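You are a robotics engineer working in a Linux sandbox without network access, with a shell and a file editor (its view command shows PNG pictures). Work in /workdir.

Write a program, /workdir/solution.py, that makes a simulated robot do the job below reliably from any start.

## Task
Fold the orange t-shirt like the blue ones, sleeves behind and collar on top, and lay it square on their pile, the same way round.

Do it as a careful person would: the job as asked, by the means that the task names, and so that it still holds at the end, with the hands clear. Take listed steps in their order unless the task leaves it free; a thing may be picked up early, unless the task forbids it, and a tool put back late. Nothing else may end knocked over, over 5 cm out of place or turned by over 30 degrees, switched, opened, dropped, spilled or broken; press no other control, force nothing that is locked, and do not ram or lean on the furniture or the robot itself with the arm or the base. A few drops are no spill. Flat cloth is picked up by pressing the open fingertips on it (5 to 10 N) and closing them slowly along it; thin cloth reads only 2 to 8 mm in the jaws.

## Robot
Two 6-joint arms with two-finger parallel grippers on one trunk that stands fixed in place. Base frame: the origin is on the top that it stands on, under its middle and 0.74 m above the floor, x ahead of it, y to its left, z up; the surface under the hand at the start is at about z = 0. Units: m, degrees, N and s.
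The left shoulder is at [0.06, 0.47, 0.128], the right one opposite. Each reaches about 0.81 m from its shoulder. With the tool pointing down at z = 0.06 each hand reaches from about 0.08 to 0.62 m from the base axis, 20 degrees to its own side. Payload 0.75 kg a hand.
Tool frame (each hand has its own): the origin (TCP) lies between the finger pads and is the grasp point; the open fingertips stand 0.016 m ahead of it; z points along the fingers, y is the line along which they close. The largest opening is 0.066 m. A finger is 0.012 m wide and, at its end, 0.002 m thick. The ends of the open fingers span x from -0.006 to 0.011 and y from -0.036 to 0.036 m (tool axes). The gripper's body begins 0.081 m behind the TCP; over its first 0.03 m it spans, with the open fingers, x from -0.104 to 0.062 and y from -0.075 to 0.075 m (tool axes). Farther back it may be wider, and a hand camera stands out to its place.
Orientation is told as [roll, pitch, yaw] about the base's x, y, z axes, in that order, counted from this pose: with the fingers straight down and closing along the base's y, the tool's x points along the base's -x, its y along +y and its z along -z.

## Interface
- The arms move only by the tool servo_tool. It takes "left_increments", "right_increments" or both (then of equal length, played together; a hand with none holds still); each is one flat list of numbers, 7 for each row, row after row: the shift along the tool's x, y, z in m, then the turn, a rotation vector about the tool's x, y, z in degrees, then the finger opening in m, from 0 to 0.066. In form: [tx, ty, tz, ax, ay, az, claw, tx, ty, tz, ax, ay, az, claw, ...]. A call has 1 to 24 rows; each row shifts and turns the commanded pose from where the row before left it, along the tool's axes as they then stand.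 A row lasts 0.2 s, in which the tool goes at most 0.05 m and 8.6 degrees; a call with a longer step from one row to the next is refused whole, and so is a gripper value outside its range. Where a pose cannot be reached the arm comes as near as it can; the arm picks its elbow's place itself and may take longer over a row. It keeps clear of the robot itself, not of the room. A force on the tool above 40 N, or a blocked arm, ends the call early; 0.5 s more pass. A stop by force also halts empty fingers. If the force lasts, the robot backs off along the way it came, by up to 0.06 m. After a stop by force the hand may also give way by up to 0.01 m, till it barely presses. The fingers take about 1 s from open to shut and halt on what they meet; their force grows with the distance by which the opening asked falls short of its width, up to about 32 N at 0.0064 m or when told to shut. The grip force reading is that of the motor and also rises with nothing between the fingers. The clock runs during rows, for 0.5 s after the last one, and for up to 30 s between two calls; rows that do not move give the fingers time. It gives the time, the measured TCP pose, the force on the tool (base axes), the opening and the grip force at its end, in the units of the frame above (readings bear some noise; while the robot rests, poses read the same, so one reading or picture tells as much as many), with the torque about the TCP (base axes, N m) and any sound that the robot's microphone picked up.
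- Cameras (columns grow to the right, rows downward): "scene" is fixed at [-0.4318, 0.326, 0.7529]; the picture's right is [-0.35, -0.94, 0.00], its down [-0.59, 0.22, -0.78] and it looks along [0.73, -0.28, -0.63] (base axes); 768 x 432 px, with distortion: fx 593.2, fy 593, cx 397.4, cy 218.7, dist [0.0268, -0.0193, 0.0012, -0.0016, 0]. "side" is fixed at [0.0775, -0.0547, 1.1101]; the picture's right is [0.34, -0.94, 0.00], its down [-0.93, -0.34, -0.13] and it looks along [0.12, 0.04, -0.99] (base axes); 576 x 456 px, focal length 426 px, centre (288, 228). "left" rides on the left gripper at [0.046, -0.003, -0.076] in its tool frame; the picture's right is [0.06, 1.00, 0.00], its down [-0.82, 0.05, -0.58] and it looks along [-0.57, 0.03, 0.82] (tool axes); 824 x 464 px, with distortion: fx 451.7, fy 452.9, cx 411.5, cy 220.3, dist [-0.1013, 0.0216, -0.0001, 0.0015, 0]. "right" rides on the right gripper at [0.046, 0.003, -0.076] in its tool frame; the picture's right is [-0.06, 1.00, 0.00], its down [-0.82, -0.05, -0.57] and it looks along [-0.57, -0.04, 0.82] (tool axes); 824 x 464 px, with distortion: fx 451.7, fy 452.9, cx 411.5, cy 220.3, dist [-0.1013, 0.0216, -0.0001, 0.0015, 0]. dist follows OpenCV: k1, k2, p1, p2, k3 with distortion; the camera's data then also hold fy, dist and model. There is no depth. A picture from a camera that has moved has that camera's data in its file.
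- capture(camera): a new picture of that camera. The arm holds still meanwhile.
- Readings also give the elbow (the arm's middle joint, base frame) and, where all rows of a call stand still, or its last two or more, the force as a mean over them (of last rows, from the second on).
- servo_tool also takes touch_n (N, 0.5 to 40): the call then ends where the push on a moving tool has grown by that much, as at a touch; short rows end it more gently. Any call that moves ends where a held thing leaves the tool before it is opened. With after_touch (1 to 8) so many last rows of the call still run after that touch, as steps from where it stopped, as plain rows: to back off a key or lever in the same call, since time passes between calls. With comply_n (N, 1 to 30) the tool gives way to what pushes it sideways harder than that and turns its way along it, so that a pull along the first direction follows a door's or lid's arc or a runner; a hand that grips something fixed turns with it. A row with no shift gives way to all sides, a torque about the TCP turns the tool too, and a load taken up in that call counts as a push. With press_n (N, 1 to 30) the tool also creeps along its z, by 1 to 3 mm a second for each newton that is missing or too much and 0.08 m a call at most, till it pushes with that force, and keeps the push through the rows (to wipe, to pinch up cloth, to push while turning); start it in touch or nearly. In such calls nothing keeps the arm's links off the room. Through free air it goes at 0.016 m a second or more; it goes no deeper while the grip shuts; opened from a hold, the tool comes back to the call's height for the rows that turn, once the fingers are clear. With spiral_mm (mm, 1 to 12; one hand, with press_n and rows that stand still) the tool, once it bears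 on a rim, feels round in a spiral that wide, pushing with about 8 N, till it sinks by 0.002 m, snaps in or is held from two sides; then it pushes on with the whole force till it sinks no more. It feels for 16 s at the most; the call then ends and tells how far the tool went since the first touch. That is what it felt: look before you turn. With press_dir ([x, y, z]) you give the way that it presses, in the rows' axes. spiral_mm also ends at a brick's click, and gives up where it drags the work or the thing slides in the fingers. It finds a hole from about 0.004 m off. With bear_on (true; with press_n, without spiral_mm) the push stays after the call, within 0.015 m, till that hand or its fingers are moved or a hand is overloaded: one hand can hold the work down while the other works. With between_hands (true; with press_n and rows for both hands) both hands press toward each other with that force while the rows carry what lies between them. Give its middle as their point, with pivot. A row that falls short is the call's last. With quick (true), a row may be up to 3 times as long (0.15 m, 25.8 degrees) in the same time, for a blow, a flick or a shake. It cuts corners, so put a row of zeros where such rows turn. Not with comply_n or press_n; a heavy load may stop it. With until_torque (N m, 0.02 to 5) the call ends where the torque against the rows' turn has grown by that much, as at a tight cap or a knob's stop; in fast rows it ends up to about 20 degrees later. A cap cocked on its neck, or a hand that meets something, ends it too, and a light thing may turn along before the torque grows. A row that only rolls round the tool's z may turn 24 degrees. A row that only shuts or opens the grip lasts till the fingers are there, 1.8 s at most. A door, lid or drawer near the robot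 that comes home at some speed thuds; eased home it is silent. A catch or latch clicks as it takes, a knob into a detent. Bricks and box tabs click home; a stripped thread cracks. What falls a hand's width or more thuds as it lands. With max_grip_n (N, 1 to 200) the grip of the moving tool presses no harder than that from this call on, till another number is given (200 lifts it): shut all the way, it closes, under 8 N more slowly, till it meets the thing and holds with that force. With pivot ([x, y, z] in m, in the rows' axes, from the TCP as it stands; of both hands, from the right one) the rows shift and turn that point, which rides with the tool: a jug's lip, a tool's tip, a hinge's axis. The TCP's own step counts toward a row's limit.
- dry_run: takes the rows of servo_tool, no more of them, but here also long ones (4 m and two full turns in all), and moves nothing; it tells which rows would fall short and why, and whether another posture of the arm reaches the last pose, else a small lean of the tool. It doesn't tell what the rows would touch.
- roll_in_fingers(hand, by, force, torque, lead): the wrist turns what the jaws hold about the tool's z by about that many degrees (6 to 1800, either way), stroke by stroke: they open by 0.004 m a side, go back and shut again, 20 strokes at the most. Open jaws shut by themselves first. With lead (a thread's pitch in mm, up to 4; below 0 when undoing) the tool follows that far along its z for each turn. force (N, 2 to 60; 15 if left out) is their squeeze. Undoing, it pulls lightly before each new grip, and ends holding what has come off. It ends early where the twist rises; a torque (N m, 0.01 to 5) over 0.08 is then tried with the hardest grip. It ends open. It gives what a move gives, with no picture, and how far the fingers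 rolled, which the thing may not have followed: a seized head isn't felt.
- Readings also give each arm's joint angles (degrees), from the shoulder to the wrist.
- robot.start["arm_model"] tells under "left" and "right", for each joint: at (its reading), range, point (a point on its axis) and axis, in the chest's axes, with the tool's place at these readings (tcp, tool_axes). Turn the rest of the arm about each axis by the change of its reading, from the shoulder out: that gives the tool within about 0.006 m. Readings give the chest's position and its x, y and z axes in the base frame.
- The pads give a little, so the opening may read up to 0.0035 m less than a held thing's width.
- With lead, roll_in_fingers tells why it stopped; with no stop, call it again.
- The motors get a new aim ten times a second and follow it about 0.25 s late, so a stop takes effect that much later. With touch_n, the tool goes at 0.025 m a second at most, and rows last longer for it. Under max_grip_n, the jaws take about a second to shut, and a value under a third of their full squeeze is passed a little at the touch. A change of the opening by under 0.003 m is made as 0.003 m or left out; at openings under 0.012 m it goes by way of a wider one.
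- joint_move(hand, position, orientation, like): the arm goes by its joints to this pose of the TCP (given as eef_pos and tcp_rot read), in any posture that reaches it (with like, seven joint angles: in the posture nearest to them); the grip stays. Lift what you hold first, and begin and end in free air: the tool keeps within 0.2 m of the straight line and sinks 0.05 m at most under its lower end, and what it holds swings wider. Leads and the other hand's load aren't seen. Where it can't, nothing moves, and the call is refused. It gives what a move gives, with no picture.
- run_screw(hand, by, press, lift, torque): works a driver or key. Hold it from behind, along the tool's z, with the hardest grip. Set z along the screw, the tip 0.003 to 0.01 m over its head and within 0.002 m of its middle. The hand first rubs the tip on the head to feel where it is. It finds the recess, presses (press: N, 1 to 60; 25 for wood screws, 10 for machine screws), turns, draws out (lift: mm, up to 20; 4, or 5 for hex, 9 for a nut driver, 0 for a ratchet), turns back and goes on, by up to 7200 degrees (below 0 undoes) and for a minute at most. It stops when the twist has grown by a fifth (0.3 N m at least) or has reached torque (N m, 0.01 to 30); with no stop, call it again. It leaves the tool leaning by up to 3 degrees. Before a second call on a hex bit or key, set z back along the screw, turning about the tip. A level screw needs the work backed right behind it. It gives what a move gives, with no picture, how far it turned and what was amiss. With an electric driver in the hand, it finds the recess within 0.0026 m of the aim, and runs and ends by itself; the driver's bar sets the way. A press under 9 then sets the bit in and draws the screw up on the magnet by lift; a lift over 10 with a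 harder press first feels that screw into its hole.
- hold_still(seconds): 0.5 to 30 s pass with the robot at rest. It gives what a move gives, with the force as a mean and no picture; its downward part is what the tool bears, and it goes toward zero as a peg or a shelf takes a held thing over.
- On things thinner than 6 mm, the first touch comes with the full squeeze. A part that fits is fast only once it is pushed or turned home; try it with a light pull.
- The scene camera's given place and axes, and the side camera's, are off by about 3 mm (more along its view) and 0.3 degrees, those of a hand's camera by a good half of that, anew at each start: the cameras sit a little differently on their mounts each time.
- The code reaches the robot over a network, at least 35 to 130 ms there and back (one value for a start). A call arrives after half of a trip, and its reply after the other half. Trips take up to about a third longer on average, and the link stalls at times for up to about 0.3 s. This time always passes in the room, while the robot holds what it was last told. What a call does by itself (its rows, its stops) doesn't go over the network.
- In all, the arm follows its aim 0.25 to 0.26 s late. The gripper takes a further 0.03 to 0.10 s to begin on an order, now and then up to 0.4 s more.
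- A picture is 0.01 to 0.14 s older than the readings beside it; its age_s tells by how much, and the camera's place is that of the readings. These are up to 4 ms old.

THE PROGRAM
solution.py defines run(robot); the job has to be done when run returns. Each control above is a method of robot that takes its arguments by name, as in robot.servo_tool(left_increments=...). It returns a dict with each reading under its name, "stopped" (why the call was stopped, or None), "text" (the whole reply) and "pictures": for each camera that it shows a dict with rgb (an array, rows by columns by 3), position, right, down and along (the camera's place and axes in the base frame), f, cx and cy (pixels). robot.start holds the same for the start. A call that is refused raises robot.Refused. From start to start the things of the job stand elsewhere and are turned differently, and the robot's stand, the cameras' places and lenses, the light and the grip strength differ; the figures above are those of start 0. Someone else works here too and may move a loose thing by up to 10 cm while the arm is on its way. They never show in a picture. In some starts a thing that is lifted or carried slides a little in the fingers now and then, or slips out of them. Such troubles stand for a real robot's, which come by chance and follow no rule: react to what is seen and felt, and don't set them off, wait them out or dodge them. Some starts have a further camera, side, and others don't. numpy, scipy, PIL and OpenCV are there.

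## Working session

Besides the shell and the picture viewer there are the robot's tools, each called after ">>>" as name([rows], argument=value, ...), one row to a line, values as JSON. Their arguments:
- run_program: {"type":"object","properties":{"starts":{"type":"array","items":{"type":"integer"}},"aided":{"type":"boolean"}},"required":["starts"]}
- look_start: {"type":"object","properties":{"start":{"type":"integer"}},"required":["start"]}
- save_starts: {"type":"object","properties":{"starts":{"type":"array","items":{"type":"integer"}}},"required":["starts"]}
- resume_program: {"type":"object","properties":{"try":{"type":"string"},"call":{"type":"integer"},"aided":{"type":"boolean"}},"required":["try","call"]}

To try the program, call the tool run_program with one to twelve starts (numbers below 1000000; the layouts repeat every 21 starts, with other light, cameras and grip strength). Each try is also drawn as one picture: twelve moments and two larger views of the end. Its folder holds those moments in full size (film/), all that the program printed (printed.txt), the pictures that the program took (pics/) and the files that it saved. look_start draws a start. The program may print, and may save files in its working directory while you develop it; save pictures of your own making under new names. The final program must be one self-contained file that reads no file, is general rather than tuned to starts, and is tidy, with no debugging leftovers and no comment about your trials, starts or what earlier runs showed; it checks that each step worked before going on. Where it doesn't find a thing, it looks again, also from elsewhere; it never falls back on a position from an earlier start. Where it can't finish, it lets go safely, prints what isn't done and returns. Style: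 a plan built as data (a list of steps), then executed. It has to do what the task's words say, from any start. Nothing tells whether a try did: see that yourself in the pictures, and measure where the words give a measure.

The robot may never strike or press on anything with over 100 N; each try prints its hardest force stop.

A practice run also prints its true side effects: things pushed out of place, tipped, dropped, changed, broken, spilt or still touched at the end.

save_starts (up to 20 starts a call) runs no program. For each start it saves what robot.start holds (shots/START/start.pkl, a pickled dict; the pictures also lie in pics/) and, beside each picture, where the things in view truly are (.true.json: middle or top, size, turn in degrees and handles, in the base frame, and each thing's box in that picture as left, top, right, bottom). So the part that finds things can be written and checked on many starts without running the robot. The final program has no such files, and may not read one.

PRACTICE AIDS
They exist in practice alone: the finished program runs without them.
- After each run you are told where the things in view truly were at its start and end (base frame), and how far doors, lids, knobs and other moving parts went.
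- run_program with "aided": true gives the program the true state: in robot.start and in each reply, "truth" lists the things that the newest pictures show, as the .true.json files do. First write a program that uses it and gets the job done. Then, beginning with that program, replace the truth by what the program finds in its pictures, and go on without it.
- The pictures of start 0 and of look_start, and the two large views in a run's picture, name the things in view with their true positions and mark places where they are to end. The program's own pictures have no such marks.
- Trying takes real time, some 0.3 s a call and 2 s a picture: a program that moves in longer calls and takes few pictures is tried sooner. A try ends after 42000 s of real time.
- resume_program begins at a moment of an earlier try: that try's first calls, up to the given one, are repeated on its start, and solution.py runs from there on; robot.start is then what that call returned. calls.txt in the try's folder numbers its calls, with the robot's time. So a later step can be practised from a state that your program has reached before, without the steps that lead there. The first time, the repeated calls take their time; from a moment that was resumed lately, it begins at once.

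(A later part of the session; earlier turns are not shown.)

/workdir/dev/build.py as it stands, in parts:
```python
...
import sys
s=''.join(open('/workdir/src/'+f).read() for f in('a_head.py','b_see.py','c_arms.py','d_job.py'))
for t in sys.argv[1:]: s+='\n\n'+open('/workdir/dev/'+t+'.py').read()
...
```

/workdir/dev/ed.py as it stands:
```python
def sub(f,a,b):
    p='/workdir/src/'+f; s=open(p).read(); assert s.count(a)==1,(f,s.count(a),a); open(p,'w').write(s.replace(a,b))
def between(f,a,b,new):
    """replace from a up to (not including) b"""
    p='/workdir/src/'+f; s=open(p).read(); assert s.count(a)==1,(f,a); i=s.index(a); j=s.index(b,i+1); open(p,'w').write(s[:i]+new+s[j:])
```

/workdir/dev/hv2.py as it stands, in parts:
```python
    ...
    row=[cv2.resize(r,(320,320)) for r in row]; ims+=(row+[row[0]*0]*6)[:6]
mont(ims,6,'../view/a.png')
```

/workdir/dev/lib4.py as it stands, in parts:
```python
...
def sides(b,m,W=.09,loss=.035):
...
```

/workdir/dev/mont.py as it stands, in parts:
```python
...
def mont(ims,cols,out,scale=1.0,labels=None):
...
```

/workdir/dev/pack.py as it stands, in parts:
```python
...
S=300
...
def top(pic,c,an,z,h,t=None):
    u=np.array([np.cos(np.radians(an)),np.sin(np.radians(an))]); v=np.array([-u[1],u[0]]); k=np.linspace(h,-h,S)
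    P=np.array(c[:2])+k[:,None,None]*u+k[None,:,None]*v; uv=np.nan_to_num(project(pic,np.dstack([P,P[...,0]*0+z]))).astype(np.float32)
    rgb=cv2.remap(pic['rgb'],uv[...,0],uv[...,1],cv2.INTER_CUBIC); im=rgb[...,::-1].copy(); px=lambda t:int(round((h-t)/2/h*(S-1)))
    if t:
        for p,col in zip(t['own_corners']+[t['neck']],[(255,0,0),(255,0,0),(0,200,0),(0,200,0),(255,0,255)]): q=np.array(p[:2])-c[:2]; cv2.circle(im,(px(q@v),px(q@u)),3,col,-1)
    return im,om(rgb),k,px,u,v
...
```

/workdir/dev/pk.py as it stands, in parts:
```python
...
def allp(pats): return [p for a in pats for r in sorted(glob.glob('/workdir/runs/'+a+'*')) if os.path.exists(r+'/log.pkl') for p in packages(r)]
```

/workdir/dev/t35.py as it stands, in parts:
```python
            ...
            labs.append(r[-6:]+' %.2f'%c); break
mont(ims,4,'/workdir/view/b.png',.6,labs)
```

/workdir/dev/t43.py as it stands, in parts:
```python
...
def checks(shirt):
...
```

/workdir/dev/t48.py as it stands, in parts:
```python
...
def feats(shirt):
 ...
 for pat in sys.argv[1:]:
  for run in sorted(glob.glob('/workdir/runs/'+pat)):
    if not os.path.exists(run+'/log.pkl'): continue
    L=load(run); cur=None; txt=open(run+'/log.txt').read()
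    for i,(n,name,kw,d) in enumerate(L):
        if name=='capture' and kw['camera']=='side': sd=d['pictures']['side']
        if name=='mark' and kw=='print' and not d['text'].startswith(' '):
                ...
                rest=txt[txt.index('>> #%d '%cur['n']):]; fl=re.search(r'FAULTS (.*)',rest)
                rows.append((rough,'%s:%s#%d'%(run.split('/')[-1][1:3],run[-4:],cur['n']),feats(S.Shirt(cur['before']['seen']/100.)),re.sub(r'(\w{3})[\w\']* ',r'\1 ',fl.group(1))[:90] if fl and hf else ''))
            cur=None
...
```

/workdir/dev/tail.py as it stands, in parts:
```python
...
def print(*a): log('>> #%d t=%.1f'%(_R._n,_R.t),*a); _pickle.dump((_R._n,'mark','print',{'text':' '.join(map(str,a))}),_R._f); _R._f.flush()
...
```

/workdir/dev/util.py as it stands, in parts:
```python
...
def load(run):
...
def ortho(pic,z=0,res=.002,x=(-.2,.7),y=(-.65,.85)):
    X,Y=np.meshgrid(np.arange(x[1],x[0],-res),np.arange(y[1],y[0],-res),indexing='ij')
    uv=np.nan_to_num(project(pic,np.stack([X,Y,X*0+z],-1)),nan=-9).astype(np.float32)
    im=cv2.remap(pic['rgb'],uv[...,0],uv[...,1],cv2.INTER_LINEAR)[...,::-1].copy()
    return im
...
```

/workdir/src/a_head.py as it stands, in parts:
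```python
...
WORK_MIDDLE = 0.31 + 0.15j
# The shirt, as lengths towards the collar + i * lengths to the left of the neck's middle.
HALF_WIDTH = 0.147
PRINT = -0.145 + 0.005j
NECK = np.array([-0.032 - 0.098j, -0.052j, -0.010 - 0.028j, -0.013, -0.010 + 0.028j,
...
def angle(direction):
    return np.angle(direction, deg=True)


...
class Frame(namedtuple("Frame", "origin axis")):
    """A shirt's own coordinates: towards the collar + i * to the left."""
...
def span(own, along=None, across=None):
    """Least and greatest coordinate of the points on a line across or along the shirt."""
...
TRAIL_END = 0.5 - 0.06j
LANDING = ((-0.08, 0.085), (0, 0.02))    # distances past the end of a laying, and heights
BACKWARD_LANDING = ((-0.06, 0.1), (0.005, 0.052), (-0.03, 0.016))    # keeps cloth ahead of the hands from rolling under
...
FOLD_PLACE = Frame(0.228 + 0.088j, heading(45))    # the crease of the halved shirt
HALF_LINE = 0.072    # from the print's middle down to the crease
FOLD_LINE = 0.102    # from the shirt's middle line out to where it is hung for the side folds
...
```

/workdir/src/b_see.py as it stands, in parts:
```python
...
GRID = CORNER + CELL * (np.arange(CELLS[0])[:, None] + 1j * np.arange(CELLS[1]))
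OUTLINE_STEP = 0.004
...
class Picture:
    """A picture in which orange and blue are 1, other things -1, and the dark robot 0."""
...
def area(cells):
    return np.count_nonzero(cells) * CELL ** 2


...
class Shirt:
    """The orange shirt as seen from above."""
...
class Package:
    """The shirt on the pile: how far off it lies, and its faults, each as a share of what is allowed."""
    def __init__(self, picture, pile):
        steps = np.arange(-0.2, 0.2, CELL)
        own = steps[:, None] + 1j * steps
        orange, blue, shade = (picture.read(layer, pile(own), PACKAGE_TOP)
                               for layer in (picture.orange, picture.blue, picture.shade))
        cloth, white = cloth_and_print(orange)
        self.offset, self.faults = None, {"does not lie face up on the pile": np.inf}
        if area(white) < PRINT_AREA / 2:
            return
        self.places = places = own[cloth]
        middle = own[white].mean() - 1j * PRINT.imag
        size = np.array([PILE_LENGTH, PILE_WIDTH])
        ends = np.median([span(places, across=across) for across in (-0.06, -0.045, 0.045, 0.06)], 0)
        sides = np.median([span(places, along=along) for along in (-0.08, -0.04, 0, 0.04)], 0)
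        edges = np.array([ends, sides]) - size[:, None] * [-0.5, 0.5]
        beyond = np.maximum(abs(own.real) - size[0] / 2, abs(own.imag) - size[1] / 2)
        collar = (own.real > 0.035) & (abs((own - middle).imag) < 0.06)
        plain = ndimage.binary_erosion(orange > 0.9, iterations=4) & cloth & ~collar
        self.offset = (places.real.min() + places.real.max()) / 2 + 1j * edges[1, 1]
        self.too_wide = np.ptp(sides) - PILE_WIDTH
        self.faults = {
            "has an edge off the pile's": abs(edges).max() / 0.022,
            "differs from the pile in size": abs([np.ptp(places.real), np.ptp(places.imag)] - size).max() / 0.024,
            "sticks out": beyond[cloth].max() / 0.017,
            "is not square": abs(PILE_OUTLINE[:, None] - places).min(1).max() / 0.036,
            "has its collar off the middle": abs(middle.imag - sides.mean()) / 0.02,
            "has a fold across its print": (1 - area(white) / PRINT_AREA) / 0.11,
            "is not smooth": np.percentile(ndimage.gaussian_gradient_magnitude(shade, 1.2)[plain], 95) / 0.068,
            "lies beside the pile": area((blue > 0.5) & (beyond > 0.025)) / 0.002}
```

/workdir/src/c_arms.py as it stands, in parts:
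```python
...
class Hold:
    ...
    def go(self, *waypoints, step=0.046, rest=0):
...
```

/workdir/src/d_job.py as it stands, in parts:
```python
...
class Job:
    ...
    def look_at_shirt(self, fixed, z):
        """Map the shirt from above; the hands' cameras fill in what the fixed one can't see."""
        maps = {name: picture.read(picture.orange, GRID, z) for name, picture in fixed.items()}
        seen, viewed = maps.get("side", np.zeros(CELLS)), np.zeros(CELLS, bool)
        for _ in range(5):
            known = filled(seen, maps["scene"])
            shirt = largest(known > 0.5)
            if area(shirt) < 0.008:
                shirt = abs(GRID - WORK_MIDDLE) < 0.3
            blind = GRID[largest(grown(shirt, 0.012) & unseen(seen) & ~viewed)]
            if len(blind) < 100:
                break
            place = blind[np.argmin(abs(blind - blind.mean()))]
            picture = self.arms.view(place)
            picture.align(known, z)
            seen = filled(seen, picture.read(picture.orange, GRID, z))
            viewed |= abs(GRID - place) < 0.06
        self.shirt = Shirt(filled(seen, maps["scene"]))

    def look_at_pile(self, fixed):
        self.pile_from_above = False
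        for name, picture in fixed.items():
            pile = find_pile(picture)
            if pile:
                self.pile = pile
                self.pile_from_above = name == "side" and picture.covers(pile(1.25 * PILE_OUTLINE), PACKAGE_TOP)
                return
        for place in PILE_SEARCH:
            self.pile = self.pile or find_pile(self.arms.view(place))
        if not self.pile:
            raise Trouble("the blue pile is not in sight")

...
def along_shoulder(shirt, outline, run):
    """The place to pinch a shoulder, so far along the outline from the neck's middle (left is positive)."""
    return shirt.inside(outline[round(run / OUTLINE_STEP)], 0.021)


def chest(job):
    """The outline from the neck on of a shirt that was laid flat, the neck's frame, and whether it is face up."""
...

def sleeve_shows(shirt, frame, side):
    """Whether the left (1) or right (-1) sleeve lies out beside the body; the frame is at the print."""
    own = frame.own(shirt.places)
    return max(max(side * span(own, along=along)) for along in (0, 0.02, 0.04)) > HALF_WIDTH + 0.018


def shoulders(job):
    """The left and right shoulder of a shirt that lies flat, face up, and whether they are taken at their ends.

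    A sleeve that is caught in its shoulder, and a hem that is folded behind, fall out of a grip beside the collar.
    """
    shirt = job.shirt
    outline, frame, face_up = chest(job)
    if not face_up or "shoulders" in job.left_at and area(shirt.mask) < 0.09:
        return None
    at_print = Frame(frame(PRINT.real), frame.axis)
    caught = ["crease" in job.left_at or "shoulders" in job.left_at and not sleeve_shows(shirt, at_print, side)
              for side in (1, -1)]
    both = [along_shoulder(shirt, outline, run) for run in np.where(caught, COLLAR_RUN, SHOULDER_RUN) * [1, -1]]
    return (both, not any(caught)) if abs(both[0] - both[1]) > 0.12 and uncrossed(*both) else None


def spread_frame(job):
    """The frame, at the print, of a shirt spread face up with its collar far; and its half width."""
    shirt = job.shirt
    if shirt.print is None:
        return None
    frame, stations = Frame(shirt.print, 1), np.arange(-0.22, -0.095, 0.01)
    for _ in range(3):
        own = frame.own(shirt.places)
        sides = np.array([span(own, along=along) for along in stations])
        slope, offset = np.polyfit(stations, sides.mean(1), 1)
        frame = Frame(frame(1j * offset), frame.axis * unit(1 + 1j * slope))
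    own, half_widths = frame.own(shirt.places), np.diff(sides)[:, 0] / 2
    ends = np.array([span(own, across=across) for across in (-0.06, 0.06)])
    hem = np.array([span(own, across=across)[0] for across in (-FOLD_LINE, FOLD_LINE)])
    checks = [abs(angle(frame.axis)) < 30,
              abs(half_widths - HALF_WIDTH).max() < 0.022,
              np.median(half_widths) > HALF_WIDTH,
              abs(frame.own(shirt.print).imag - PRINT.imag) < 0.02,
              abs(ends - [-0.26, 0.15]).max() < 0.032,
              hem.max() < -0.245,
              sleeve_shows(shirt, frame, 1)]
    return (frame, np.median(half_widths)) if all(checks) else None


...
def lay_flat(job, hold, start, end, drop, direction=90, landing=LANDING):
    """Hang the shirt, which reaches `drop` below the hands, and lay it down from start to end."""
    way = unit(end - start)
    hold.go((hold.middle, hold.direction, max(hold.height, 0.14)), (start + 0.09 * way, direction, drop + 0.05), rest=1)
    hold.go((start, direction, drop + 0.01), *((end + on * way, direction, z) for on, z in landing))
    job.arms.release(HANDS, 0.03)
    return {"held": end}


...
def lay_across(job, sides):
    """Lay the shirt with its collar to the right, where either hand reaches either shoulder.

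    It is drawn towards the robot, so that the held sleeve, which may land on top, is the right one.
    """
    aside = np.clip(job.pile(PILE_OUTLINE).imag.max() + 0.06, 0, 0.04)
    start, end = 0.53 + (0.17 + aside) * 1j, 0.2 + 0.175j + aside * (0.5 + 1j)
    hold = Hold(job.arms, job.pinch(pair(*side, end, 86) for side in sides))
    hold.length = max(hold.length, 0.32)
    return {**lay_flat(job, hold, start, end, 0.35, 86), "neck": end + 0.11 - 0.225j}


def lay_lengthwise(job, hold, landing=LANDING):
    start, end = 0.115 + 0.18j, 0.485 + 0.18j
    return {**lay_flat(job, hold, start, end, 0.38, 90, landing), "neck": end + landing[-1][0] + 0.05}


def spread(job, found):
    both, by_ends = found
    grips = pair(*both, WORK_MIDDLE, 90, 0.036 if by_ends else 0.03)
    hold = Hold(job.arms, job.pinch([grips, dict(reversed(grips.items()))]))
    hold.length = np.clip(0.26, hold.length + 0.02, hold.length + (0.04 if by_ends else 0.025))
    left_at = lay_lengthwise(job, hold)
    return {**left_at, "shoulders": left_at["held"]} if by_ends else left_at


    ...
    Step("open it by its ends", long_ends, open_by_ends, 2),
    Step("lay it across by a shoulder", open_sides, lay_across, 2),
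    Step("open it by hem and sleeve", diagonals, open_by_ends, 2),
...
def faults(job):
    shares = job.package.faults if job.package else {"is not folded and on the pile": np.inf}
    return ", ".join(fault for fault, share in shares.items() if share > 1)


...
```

```bash
cd /workdir/dev; cat > t49.py <<'E'
"""state before a first P (after S/F) and its result"""
from t48 import *
ims=[]
for pat in sys.argv[1:]:
  for run in sorted(glob.glob('/workdir/runs/'+pat)):
    if not os.path.exists(run+'/log.pkl'): continue
    L=load(run); cur=None; prev=''
    for i,(n,name,kw,d) in enumerate(L):
        if name=='capture' and kw['camera']=='side': sd=d['pictures']['side']
        if name=='mark' and kw=='print' and not d['text'].startswith(' '):
            cur=dict(n=n,before=last,side=sd) if d['text'].startswith('spread') and prev.startswith(('lay it across','turn it')) else None; prev=d['text']
        if name=='mark' and kw=='print' and d['text'].startswith(' '): cur=None
        if cur and name=='mark' and kw=='grips' and 'g' not in cur: cur['g']=d['grips']
        if name=='mark' and kw=='look':
            last=d
            if cur and 'g' in cur:
                a=S.Shirt(cur['before']['seen']/100.); b=S.Shirt(d['seen']/100.); lab='%s:%s#%d'%(run.split('/')[-1][1:3],run[-4:],cur['n'])
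                o,fr,up=S.chest(types.SimpleNamespace(shirt=a,left_at=cur['before']['left_at']))
                if fr is None or b.print is None: cur=None; continue
                own=S.Frame(fr(S.PRINT.real),fr.axis).own(a.places); sl=[max(max(s*S.span(own,along=x)) for x in(0,.02,.04)) for s in(1,-1)]
                f=feats(b); print('%-12s before slL %3.0f slR %3.0f area %.3f -> slL %3.0f slR %3.0f edgeL %3.0f %s'%(lab,sl[0]*1e3,sl[1]*1e3,S.area(a.mask),f['slL']*1e3,f['slR']*1e3,f['edgeL']*1e3,checks(b)))
                im=ortho(cur['side'],0,.0027,(.08,.62),(-.11,.43))[:200,:200].copy(); cv2.putText(im,lab,(2,11),0,.42,(0,255,255),1)
                for p in cur['g'].values(): cv2.circle(im,(int((.43-p[0].imag)/.0027),int((.62-p[0].real)/.0027)),3,(0,255,255),1)
                ims+=[im,ortho(sd,0,.0027,(.04,.58),(-.09,.45))[:200,:200].copy()]
            cur=None
mont([cv2.resize(i,(200,200)) for i in ims][:80],10,'../view/a.png')
E
python3 t49.py '073*' '072*' | cut -c1-200
```

```text
73:4203#133  before slL 188 slR 127 area 0.118 -> slL 179 slR 159 edgeL 143 med 127 139
73:4203#500  before slL 213 slR 132 area 0.127 -> slL 210 slR 152 edgeL 147  154 162
73:4205#60   before slL 181 slR 172 area 0.106 -> slL 221 slR 196 edgeL 151  146 147
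73:4206#64   before slL 195 slR 158 area 0.117 -> slL 231 slR 229 edgeL 152  130 140
73:4207#84   before slL 224 slR 147 area 0.093 -> slL 220 slR 218 edgeL 162 top 114 126
73:4207#193  before slL 176 slR 145 area 0.121 -> slL 151 slR 235 edgeL 140 top slv 109 145
73:4207#442  before slL 172 slR 146 area 0.102 -> slL 164 slR 246 edgeL 142 med slv 122 135
73:4209#81   before slL 208 slR 150 area 0.098 -> slL 220 slR 191 edgeL 158 med 123 144
73:4209#303  before slL 195 slR 123 area 0.081 -> slL 210 slR 156 edgeL 150  141 137
73:4209#494  before slL 203 slR 123 area 0.102 -> slL 213 slR 151 edgeL 144  147 148
73:4210#101  before slL 220 slR 132 area 0.099 -> slL 215 slR 161 edgeL 147  134 136
73:4210#473  before slL 160 slR 129 area 0.115 -> slL 206 slR 170 edgeL 146  141 157
73:4210#753  before slL 230 slR 139 area 0.089 -> slL 226 slR 157 edgeL 147  147 150
73:4213#82   before slL 201 slR 138 area 0.090 -> slL 199 slR 206 edgeL 156  142 146
73:4214#212  before slL 199 slR 112 area 0.113 -> slL 232 slR 148 edgeL 137 med 138 147
73:4214#621  before slL 209 slR 143 area 0.105 -> slL 215 slR 173 edgeL 143 med 142 145
73:4215#98   before slL 162 slR 144 area 0.117 -> slL 179 slR 162 edgeL 143  135 144
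73:4215#287  before slL 229 slR 125 area 0.096 -> slL 211 slR 226 edgeL 159 hw med pr 137 145
73:4215#605  before slL 172 slR 140 area 0.121 -> slL 190 slR 159 edgeL 148  135 146
73:4216#63   before slL 166 slR 222 area 0.117 -> slL 194 slR 209 edgeL 154  124 133
73:4217#124  before slL 163 slR 142 area 0.125 -> slL 190 slR 166 edgeL 135  128 135
72:2100#526  before slL 186 slR 156 area 0.111 -> slL 240 slR 187 edgeL 143  147 145
72:2101#99   before slL 188 slR 172 area 0.121 -> slL 230 slR 176 edgeL 159  145 149
72:2101#391  before slL 204 slR 125 area 0.125 -> slL 184 slR 148 edgeL 144  134 148
72:2102#149  before slL 166 slR 149 area 0.125 -> slL 198 slR 170 edgeL 147  143 147
72:2104#107  before slL 183 slR 149 area 0.128 -> slL 208 slR 210 edgeL 147  153 143
72:2105#82   before slL 216 slR 160 area 0.106 -> slL 232 slR 190 edgeL 139  134 142
72:2105#296  before slL 208 slR 116 area 0.112 -> slL 191 slR 154 edgeL 157  133 137
72:2105#435  before slL 181 slR 143 area 0.094 -> slL 200 slR 163 edgeL 142  144 153
72:2107#164  before slL 168 slR 142 area 0.121 -> slL 154 slR 169 edgeL 147 slv 125 139
72:2107#393  before slL 157 slR 140 area 0.118 -> slL 215 slR 159 edgeL 151  141 141
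72:2108#63   before slL 206 slR 192 area 0.111 -> slL 218 slR 224 edgeL 153 med 134 147
72:2108#513  before slL 225 slR 121 area 0.121 -> slL 222 slR 141 edgeL 129 med 132 149
72:2111#155  before slL 172 slR 130 area 0.110 -> slL 161 slR 161 edgeL 136 slv 124 132
72:2111#302  before slL 214 slR 134 area 0.085 -> slL 215 slR 162 edgeL 146  146 146
72:2111#555  before slL 171 slR 133 area 0.121 -> slL 226 slR 140 edgeL 126 pr hem 136 144
72:2112#188  before slL 237 slR 163 area 0.119 -> slL 236 slR 158 edgeL 146  140 133
72:2112#448  before slL 175 slR 139 area 0.125 -> slL 240 slR 154 edgeL 140  147 154
72:2118#172  before slL 174 slR 126 area 0.109 -> slL 225 slR 155 edgeL 142  144 153
72:2119#108  before slL 195 slR 155 area 0.116 -> slL 222 slR 188 edgeL 147  154 146
72:2120#83   before slL 197 slR 145 area 0.096 -> slL 193 slR 206 edgeL 154 med 135 143
```

View /workdir/view/a.png

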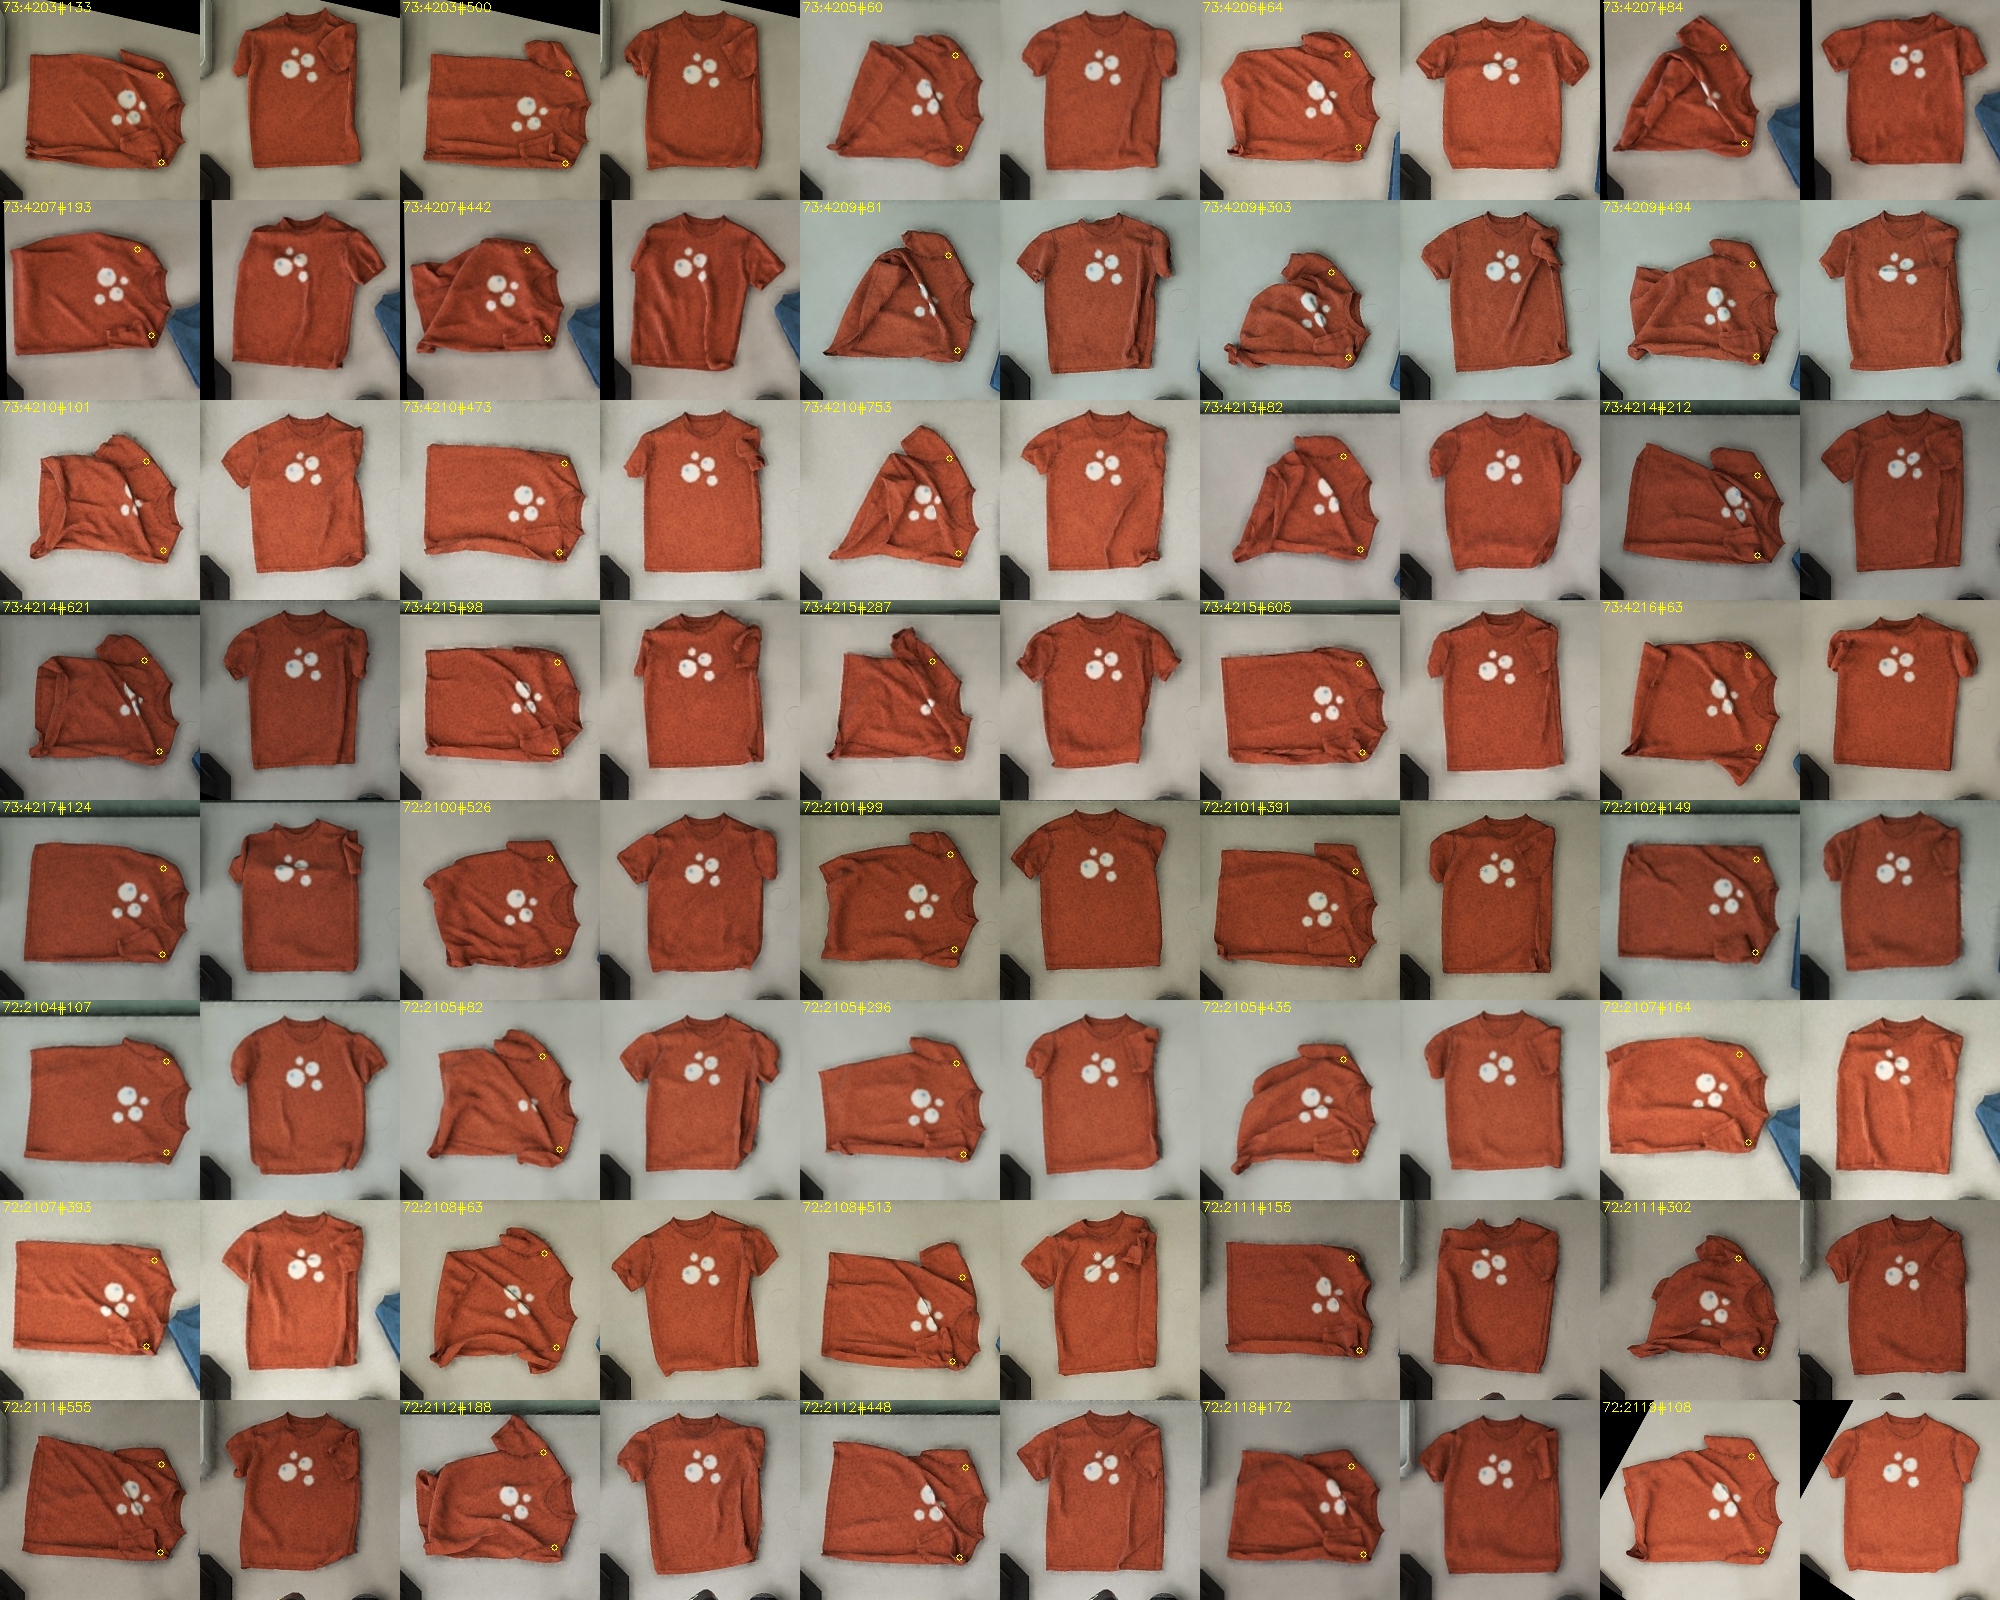

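```bash
cd /workdir; cp -r src src_073; cd dev; cat > /tmp/p1.py <<'E'
import sys; sys.path.insert(0,'/workdir/dev')
from ed import *
between('a_head.py','LANDING = ((-0.08, 0.085), (0, 0.02))','PILE_SEARCH','''
# Distances past the end of a laying, heights, and the hands' rolls that keep the collar from turning under.
LANDING = ((-0.08, 0.085), (0, 0.02))
COLLAR_LANDING = ((-0.08, 0.085, -30, -20), (0, 0.02, -42, -28))
BACKWARD_LANDING = ((-0.06, 0.1, -30, -20), (0.005, 0.052, -42, -28), (-0.03, 0.018, -35, -25))

''')
sub('a_head.py','HALF_LINE = 0.072','HALF_LINE = 0.069')
sub('d_job.py','''    hold.go((start, direction, drop + 0.01), *((end + on * way, direction, z) for on, z in landing))''',
 '''    hold.go((start, direction, drop + 0.01), *((end + on * way, direction, *rest) for on, *rest in landing))''')
sub('d_job.py','def lay_lengthwise(job, hold, landing=LANDING):','def lay_lengthwise(job, hold, landing):')
sub('d_job.py','    left_at = lay_lengthwise(job, hold)\n','    left_at = lay_lengthwise(job, hold, COLLAR_LANDING)\n')
sub('d_job.py','round(run / OUTLINE_STEP)], 0.021)','round(run / OUTLINE_STEP)], 0.019)')
sub('d_job.py','0.036 if by_ends else 0.03)','0.034 if by_ends else 0.03)')
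sub('d_job.py','''    return {**lay_flat(job, hold, start, end, 0.35, 86), "neck": end + 0.11 - 0.225j}''',
 '''    return {**lay_flat(job, hold, start, end, 0.35, 86), "side": end, "neck": end + 0.11 - 0.225j}''')
between('d_job.py','def sleeve_shows(','def shoulders(','''def sleeve_reach(shirt, frame, side):
    """How far out the shirt reaches at its left (1) or right (-1) sleeve; the frame is at the print."""
    own = frame.own(shirt.places)
    return max(max(side * span(own, along=along)) for along in (0, 0.02, 0.04))


''')
between('d_job.py','    at_print = Frame(frame(PRINT.real)','    both = [','''    at_print = Frame(frame(PRINT.real), frame.axis)
    least = max({"side": HALF_WIDTH, "shoulders": SLEEVE_OUT, "crease": np.inf}.get(part, 0) for part in job.left_at)
    caught = [sleeve_reach(shirt, at_print, side) < least for side in (1, -1)]
''')
sub('a_head.py','HALF_WIDTH = 0.147\n','HALF_WIDTH, SLEEVE_OUT = 0.147, 0.165\n')
sub('d_job.py','''              abs(frame.own(shirt.print).imag - PRINT.imag) < 0.02,
              abs(ends - [-0.26, 0.15]).max() < 0.032,
              hem.max() < -0.245,
              sleeve_shows(shirt, frame, 1)]''','''              -0.015 < frame.own(shirt.print).imag < 0.013,    # or the front has slid round towards the back
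              (abs(ends - [-0.26, 0.13]) < [0.032, 0.052]).all(),    # a rolled shoulder falls open as it hangs
              hem.max() < -0.245,
              min(sleeve_reach(shirt, frame, side) for side in (1, -1)) > SLEEVE_OUT]''')
sub('d_job.py','''                shirt = abs(GRID - WORK_MIDDLE) < 0.3
''','''                shirt = abs(GRID - self.left_at.get("package", WORK_MIDDLE)) < 0.3
''')
sub('b_see.py','''        collar = (own.real''','''        jut = np.max([ends[0] - places.real, places.real - ends[1], sides[0] - places.imag, places.imag - sides[1]])
        collar = (own.real''')
sub('b_see.py','''"sticks out": beyond[cloth].max() / 0.017,''','''"sticks out": max(jut / 0.017, beyond[cloth].max() / 0.021),''')
E
python3 /tmp/p1.py; python3 build.py; cat > t50.py <<'E'
"""judge on logged packages"""
from pk import *
sys.path.insert(0,'/workdir'); import solution as S
from pack import top
ims=[];labs=[]
for p in allp(sys.argv[1:]):
    pile=S.Frame(*p['pile']); pic=S.Picture(p['pics']['side']); k=S.Package(pic,pile)
    if k.offset is None: continue
    pl=k.places; ends=np.median([S.span(pl,across=b) for b in(-.06,-.045,.045,.06)],0); sides=np.median([S.span(pl,along=a) for a in(-.08,-.04,0,.04)],0)
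    j=np.array([ends[0]-pl.real.min(),pl.real.max()-ends[1],sides[0]-pl.imag.min(),pl.imag.max()-sides[1]])
    w=max(k.faults,key=k.faults.get)
    print('%-9s jut near/far/right/left %s'%(p['label'],np.round(j*1e3)),' '.join('%s %.2f'%(f.split()[-1][:3],v) for f,v in k.faults.items()))
    im,m,_,px,u,v=top(p['pics']['side'],(pile.origin.real,pile.origin.imag),S.angle(pile.axis),.055,.15); cv2.rectangle(im,(px(.0945),px(.1145)),(px(-.0945),px(-.1145)),(0,255,255),1); ims.append(im); labs.append('%s %s %.2f'%(p['label'][1:],w.split()[-1][:3],k.faults[w]))
mont(ims,8,'/workdir/view/b.png',.8,labs)
E
python3 t50.py 073 072
```

```text
073:4203  jut near/far/right/left [ 8.  4. 10. 12.] pil 0.66 siz 0.38 out 0.71 squ 0.74 mid 0.80 pri -0.04 smo 0.89 pil 0.00
073:4203  jut near/far/right/left [ 6. 12.  9.  9.] pil 0.61 siz 0.21 out 0.71 squ 0.83 mid 1.00 pri -0.41 smo 0.91 pil 0.00
073:4205  jut near/far/right/left [4. 7. 3. 8.] pil 0.25 siz 0.29 out 0.47 squ 0.66 mid 0.94 pri -0.70 smo 0.82 pil 0.00
073:4206  jut near/far/right/left [ 5. 12.  4.  6.] pil 0.30 siz 0.38 out 0.71 squ 0.51 mid 0.70 pri 0.48 smo 0.61 pil 0.00
073:4207  jut near/far/right/left [ 9. 10.  7.  9.] pil 0.75 siz 0.46 out 0.83 squ 0.74 mid 0.35 pri 0.67 smo 1.20 pil 0.00
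073:4207  jut near/far/right/left [ 3.  8.  4. 14.] pil 0.61 siz 0.04 out 0.82 squ 0.78 mid 0.19 pri 1.49 smo 1.06 pil 0.00
073:4207  jut near/far/right/left [ 9.  5. 13. 10.] pil 1.16 siz 1.54 out 1.31 squ 0.82 mid 1.06 pri 1.49 smo 0.96 pil 0.00
073:4209  jut near/far/right/left [16. 13.  6.  0.] pil 0.70 siz 0.88 out 1.12 squ 0.46 mid 0.54 pri 0.48 smo 0.84 pil 0.00
073:4209  jut near/far/right/left [5. 8. 3. 5.] pil 0.61 siz 0.88 out 1.02 squ 0.34 mid 0.19 pri -0.10 smo 0.68 pil 0.00
073:4209  jut near/far/right/left [4. 6. 2. 4.] pil 0.70 siz 0.71 out 1.02 squ 0.37 mid 0.22 pri -0.26 smo 0.85 pil 0.00
073:4209  jut near/far/right/left [ 7. 14.  3.  1.] pil 0.57 siz 1.54 out 0.93 squ 0.66 mid 0.50 pri 0.34 smo 0.82 pil 0.00
073:4210  jut near/far/right/left [ 1. 11.  2.  5.] pil 0.48 siz 0.96 out 0.65 squ 0.46 mid 0.77 pri -0.36 smo 0.68 pil 0.00
073:4210  jut near/far/right/left [14. 14.  5. 14.] pil 0.57 siz 1.21 out 1.02 squ 0.58 mid 0.53 pri -0.03 smo 0.73 pil 0.00
073:4210  jut near/far/right/left [ 5. 10.  2. 11.] pil 0.80 siz 0.79 out 0.93 squ 0.63 mid 0.16 pri -0.75 smo 0.61 pil 0.00
073:4211  jut near/far/right/left [8. 9. 4. 7.] pil 0.80 siz 0.63 out 0.64 squ 0.54 mid 0.38 pri 0.01 smo 0.68 pil 0.00
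073:4213  jut near/far/right/left [10.  5.  2.  2.] pil 0.43 siz 0.54 out 0.59 squ 0.26 mid 0.13 pri 0.30 smo 0.67 pil 0.00
073:4214  jut near/far/right/left [11. 10. 11.  2.] pil 0.34 siz 0.63 out 0.83 squ 0.68 mid 0.39 pri 0.12 smo 0.89 pil 0.00
073:4214  jut near/far/right/left [3. 3. 6. 3.] pil 0.66 siz 0.21 out 0.74 squ 0.53 mid 0.62 pri -0.17 smo 0.75 pil 0.00
073:4215  jut near/far/right/left [26. 12.  3.  5.] pil 0.70 siz 1.79 out 1.53 squ 0.76 mid 1.47 pri 0.45 smo 0.62 pil 0.00
073:4215  jut near/far/right/left [ 6. 12.  6.  8.] pil 0.34 siz 0.88 out 0.71 squ 0.80 mid 0.48 pri 1.28 smo 0.91 pil 0.00
073:4215  jut near/far/right/left [ 7. 10.  2.  6.] pil 0.52 siz 0.79 out 0.59 squ 0.58 mid 0.03 pri 1.17 smo 0.74 pil 0.00
073:4215  jut near/far/right/left [ 6. 21.  2.  9.] pil 0.52 siz 0.71 out 1.24 squ 0.54 mid 1.13 pri 0.24 smo 1.14 pil 0.00
073:4215  jut near/far/right/left [ 4. 12.  1.  4.] pil 0.48 siz 0.63 out 0.71 squ 0.41 mid 1.66 pri 0.07 smo 1.02 pil 0.00
073:4216  jut near/far/right/left [3. 5. 9. 2.] pil 0.43 siz 0.38 out 0.53 squ 0.59 mid 0.63 pri 0.15 smo 0.94 pil 0.00
073:4217  jut near/far/right/left [2. 9. 2. 3.] pil 0.57 siz 0.38 out 0.53 squ 0.63 mid 0.73 pri -0.22 smo 0.61 pil 0.00
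072:2100  jut near/far/right/left [10.  9.  4.  5.] pil 0.80 siz 1.71 out 1.02 squ 0.63 mid 0.46 pri 0.54 smo 0.70 pil 0.00
072:2101  jut near/far/right/left [ 4. 14.  3.  2.] pil 0.80 siz 0.88 out 0.93 squ 0.31 mid 0.10 pri 0.47 smo 0.62 pil 0.00
072:2101  jut near/far/right/left [5. 8. 6. 1.] pil 0.84 siz 1.13 out 0.93 squ 0.47 mid 0.22 pri 0.14 smo 0.64 pil 0.00
072:2101  jut near/far/right/left [ 8. 13.  7.  5.] pil 0.66 siz 1.21 out 1.02 squ 0.29 mid 0.10 pri 0.58 smo 0.82 pil 0.00
072:2102  jut near/far/right/left [ 4. 11.  5.  2.] pil 0.61 siz 1.13 out 0.74 squ 0.44 mid 0.11 pri 0.95 smo 0.70 pil 0.00
072:2104  jut near/far/right/left [ 3. 12.  3.  2.] pil 0.43 siz 0.88 out 0.71 squ 0.24 mid 0.13 pri 0.04 smo 0.58 pil 0.00
072:2105  jut near/far/right/left [ 3.  3. 12.  9.] pil 0.52 siz 1.04 out 0.71 squ 0.66 mid 0.18 pri 1.43 smo 1.20 pil 0.00
072:2105  jut near/far/right/left [ 7. 21.  6. 10.] pil 0.61 siz 0.71 out 1.24 squ 1.11 mid 0.99 pri 0.20 smo 0.70 pil 0.00
072:2108  jut near/far/right/left [2. 2. 7. 5.] pil 1.52 siz 1.04 out 1.69 squ 0.59 mid 0.09 pri 0.12 smo 0.80 pil 0.00
072:2108  jut near/far/right/left [2. 6. 6. 3.] pil 1.34 siz 1.04 out 1.50 squ 0.62 mid 0.32 pri 0.12 smo 0.76 pil 0.00
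072:2108  jut near/far/right/left [3. 6. 4. 4.] pil 1.30 siz 0.96 out 1.50 squ 0.62 mid 0.32 pri 0.11 smo 0.75 pil 0.00
072:2111  jut near/far/right/left [ 9. 21.  9.  2.] pil 0.52 siz 0.63 out 1.24 squ 1.21 mid 0.72 pri 1.18 smo 0.77 pil 0.00
072:2112  jut near/far/right/left [ 8. 11.  8. 10.] pil 0.75 siz 1.88 out 1.12 squ 0.76 mid 0.34 pri -0.06 smo 0.61 pil 0.00
072:2112  jut near/far/right/left [ 7. 12.  4.  5.] pil 1.07 siz 1.63 out 1.31 squ 0.30 mid 0.31 pri 0.98 smo 0.92 pil 0.00
072:2112  jut near/far/right/left [ 1. 15.  6. 11.] pil 1.07 siz 1.46 out 1.40 squ 0.72 mid 0.38 pri 0.00 smo 0.85 pil 0.00
072:2118  jut near/far/right/left [ 5. 11.  4.  5.] pil 0.34 siz 0.38 out 0.65 squ 0.68 mid 0.29 pri 0.38 smo 0.73 pil 0.00
072:2119  jut near/far/right/left [4. 5. 5. 5.] pil 0.25 siz 0.38 out 0.29 squ 0.36 mid 1.00 pri -1.27 smo 0.67 pil 0.00
072:2120  jut near/far/right/left [ 3. 11.  8.  5.] pil 0.61 siz 1.13 out 1.02 squ 0.51 mid 0.40 pri 0.01 smo 0.67 pil 0.00
```

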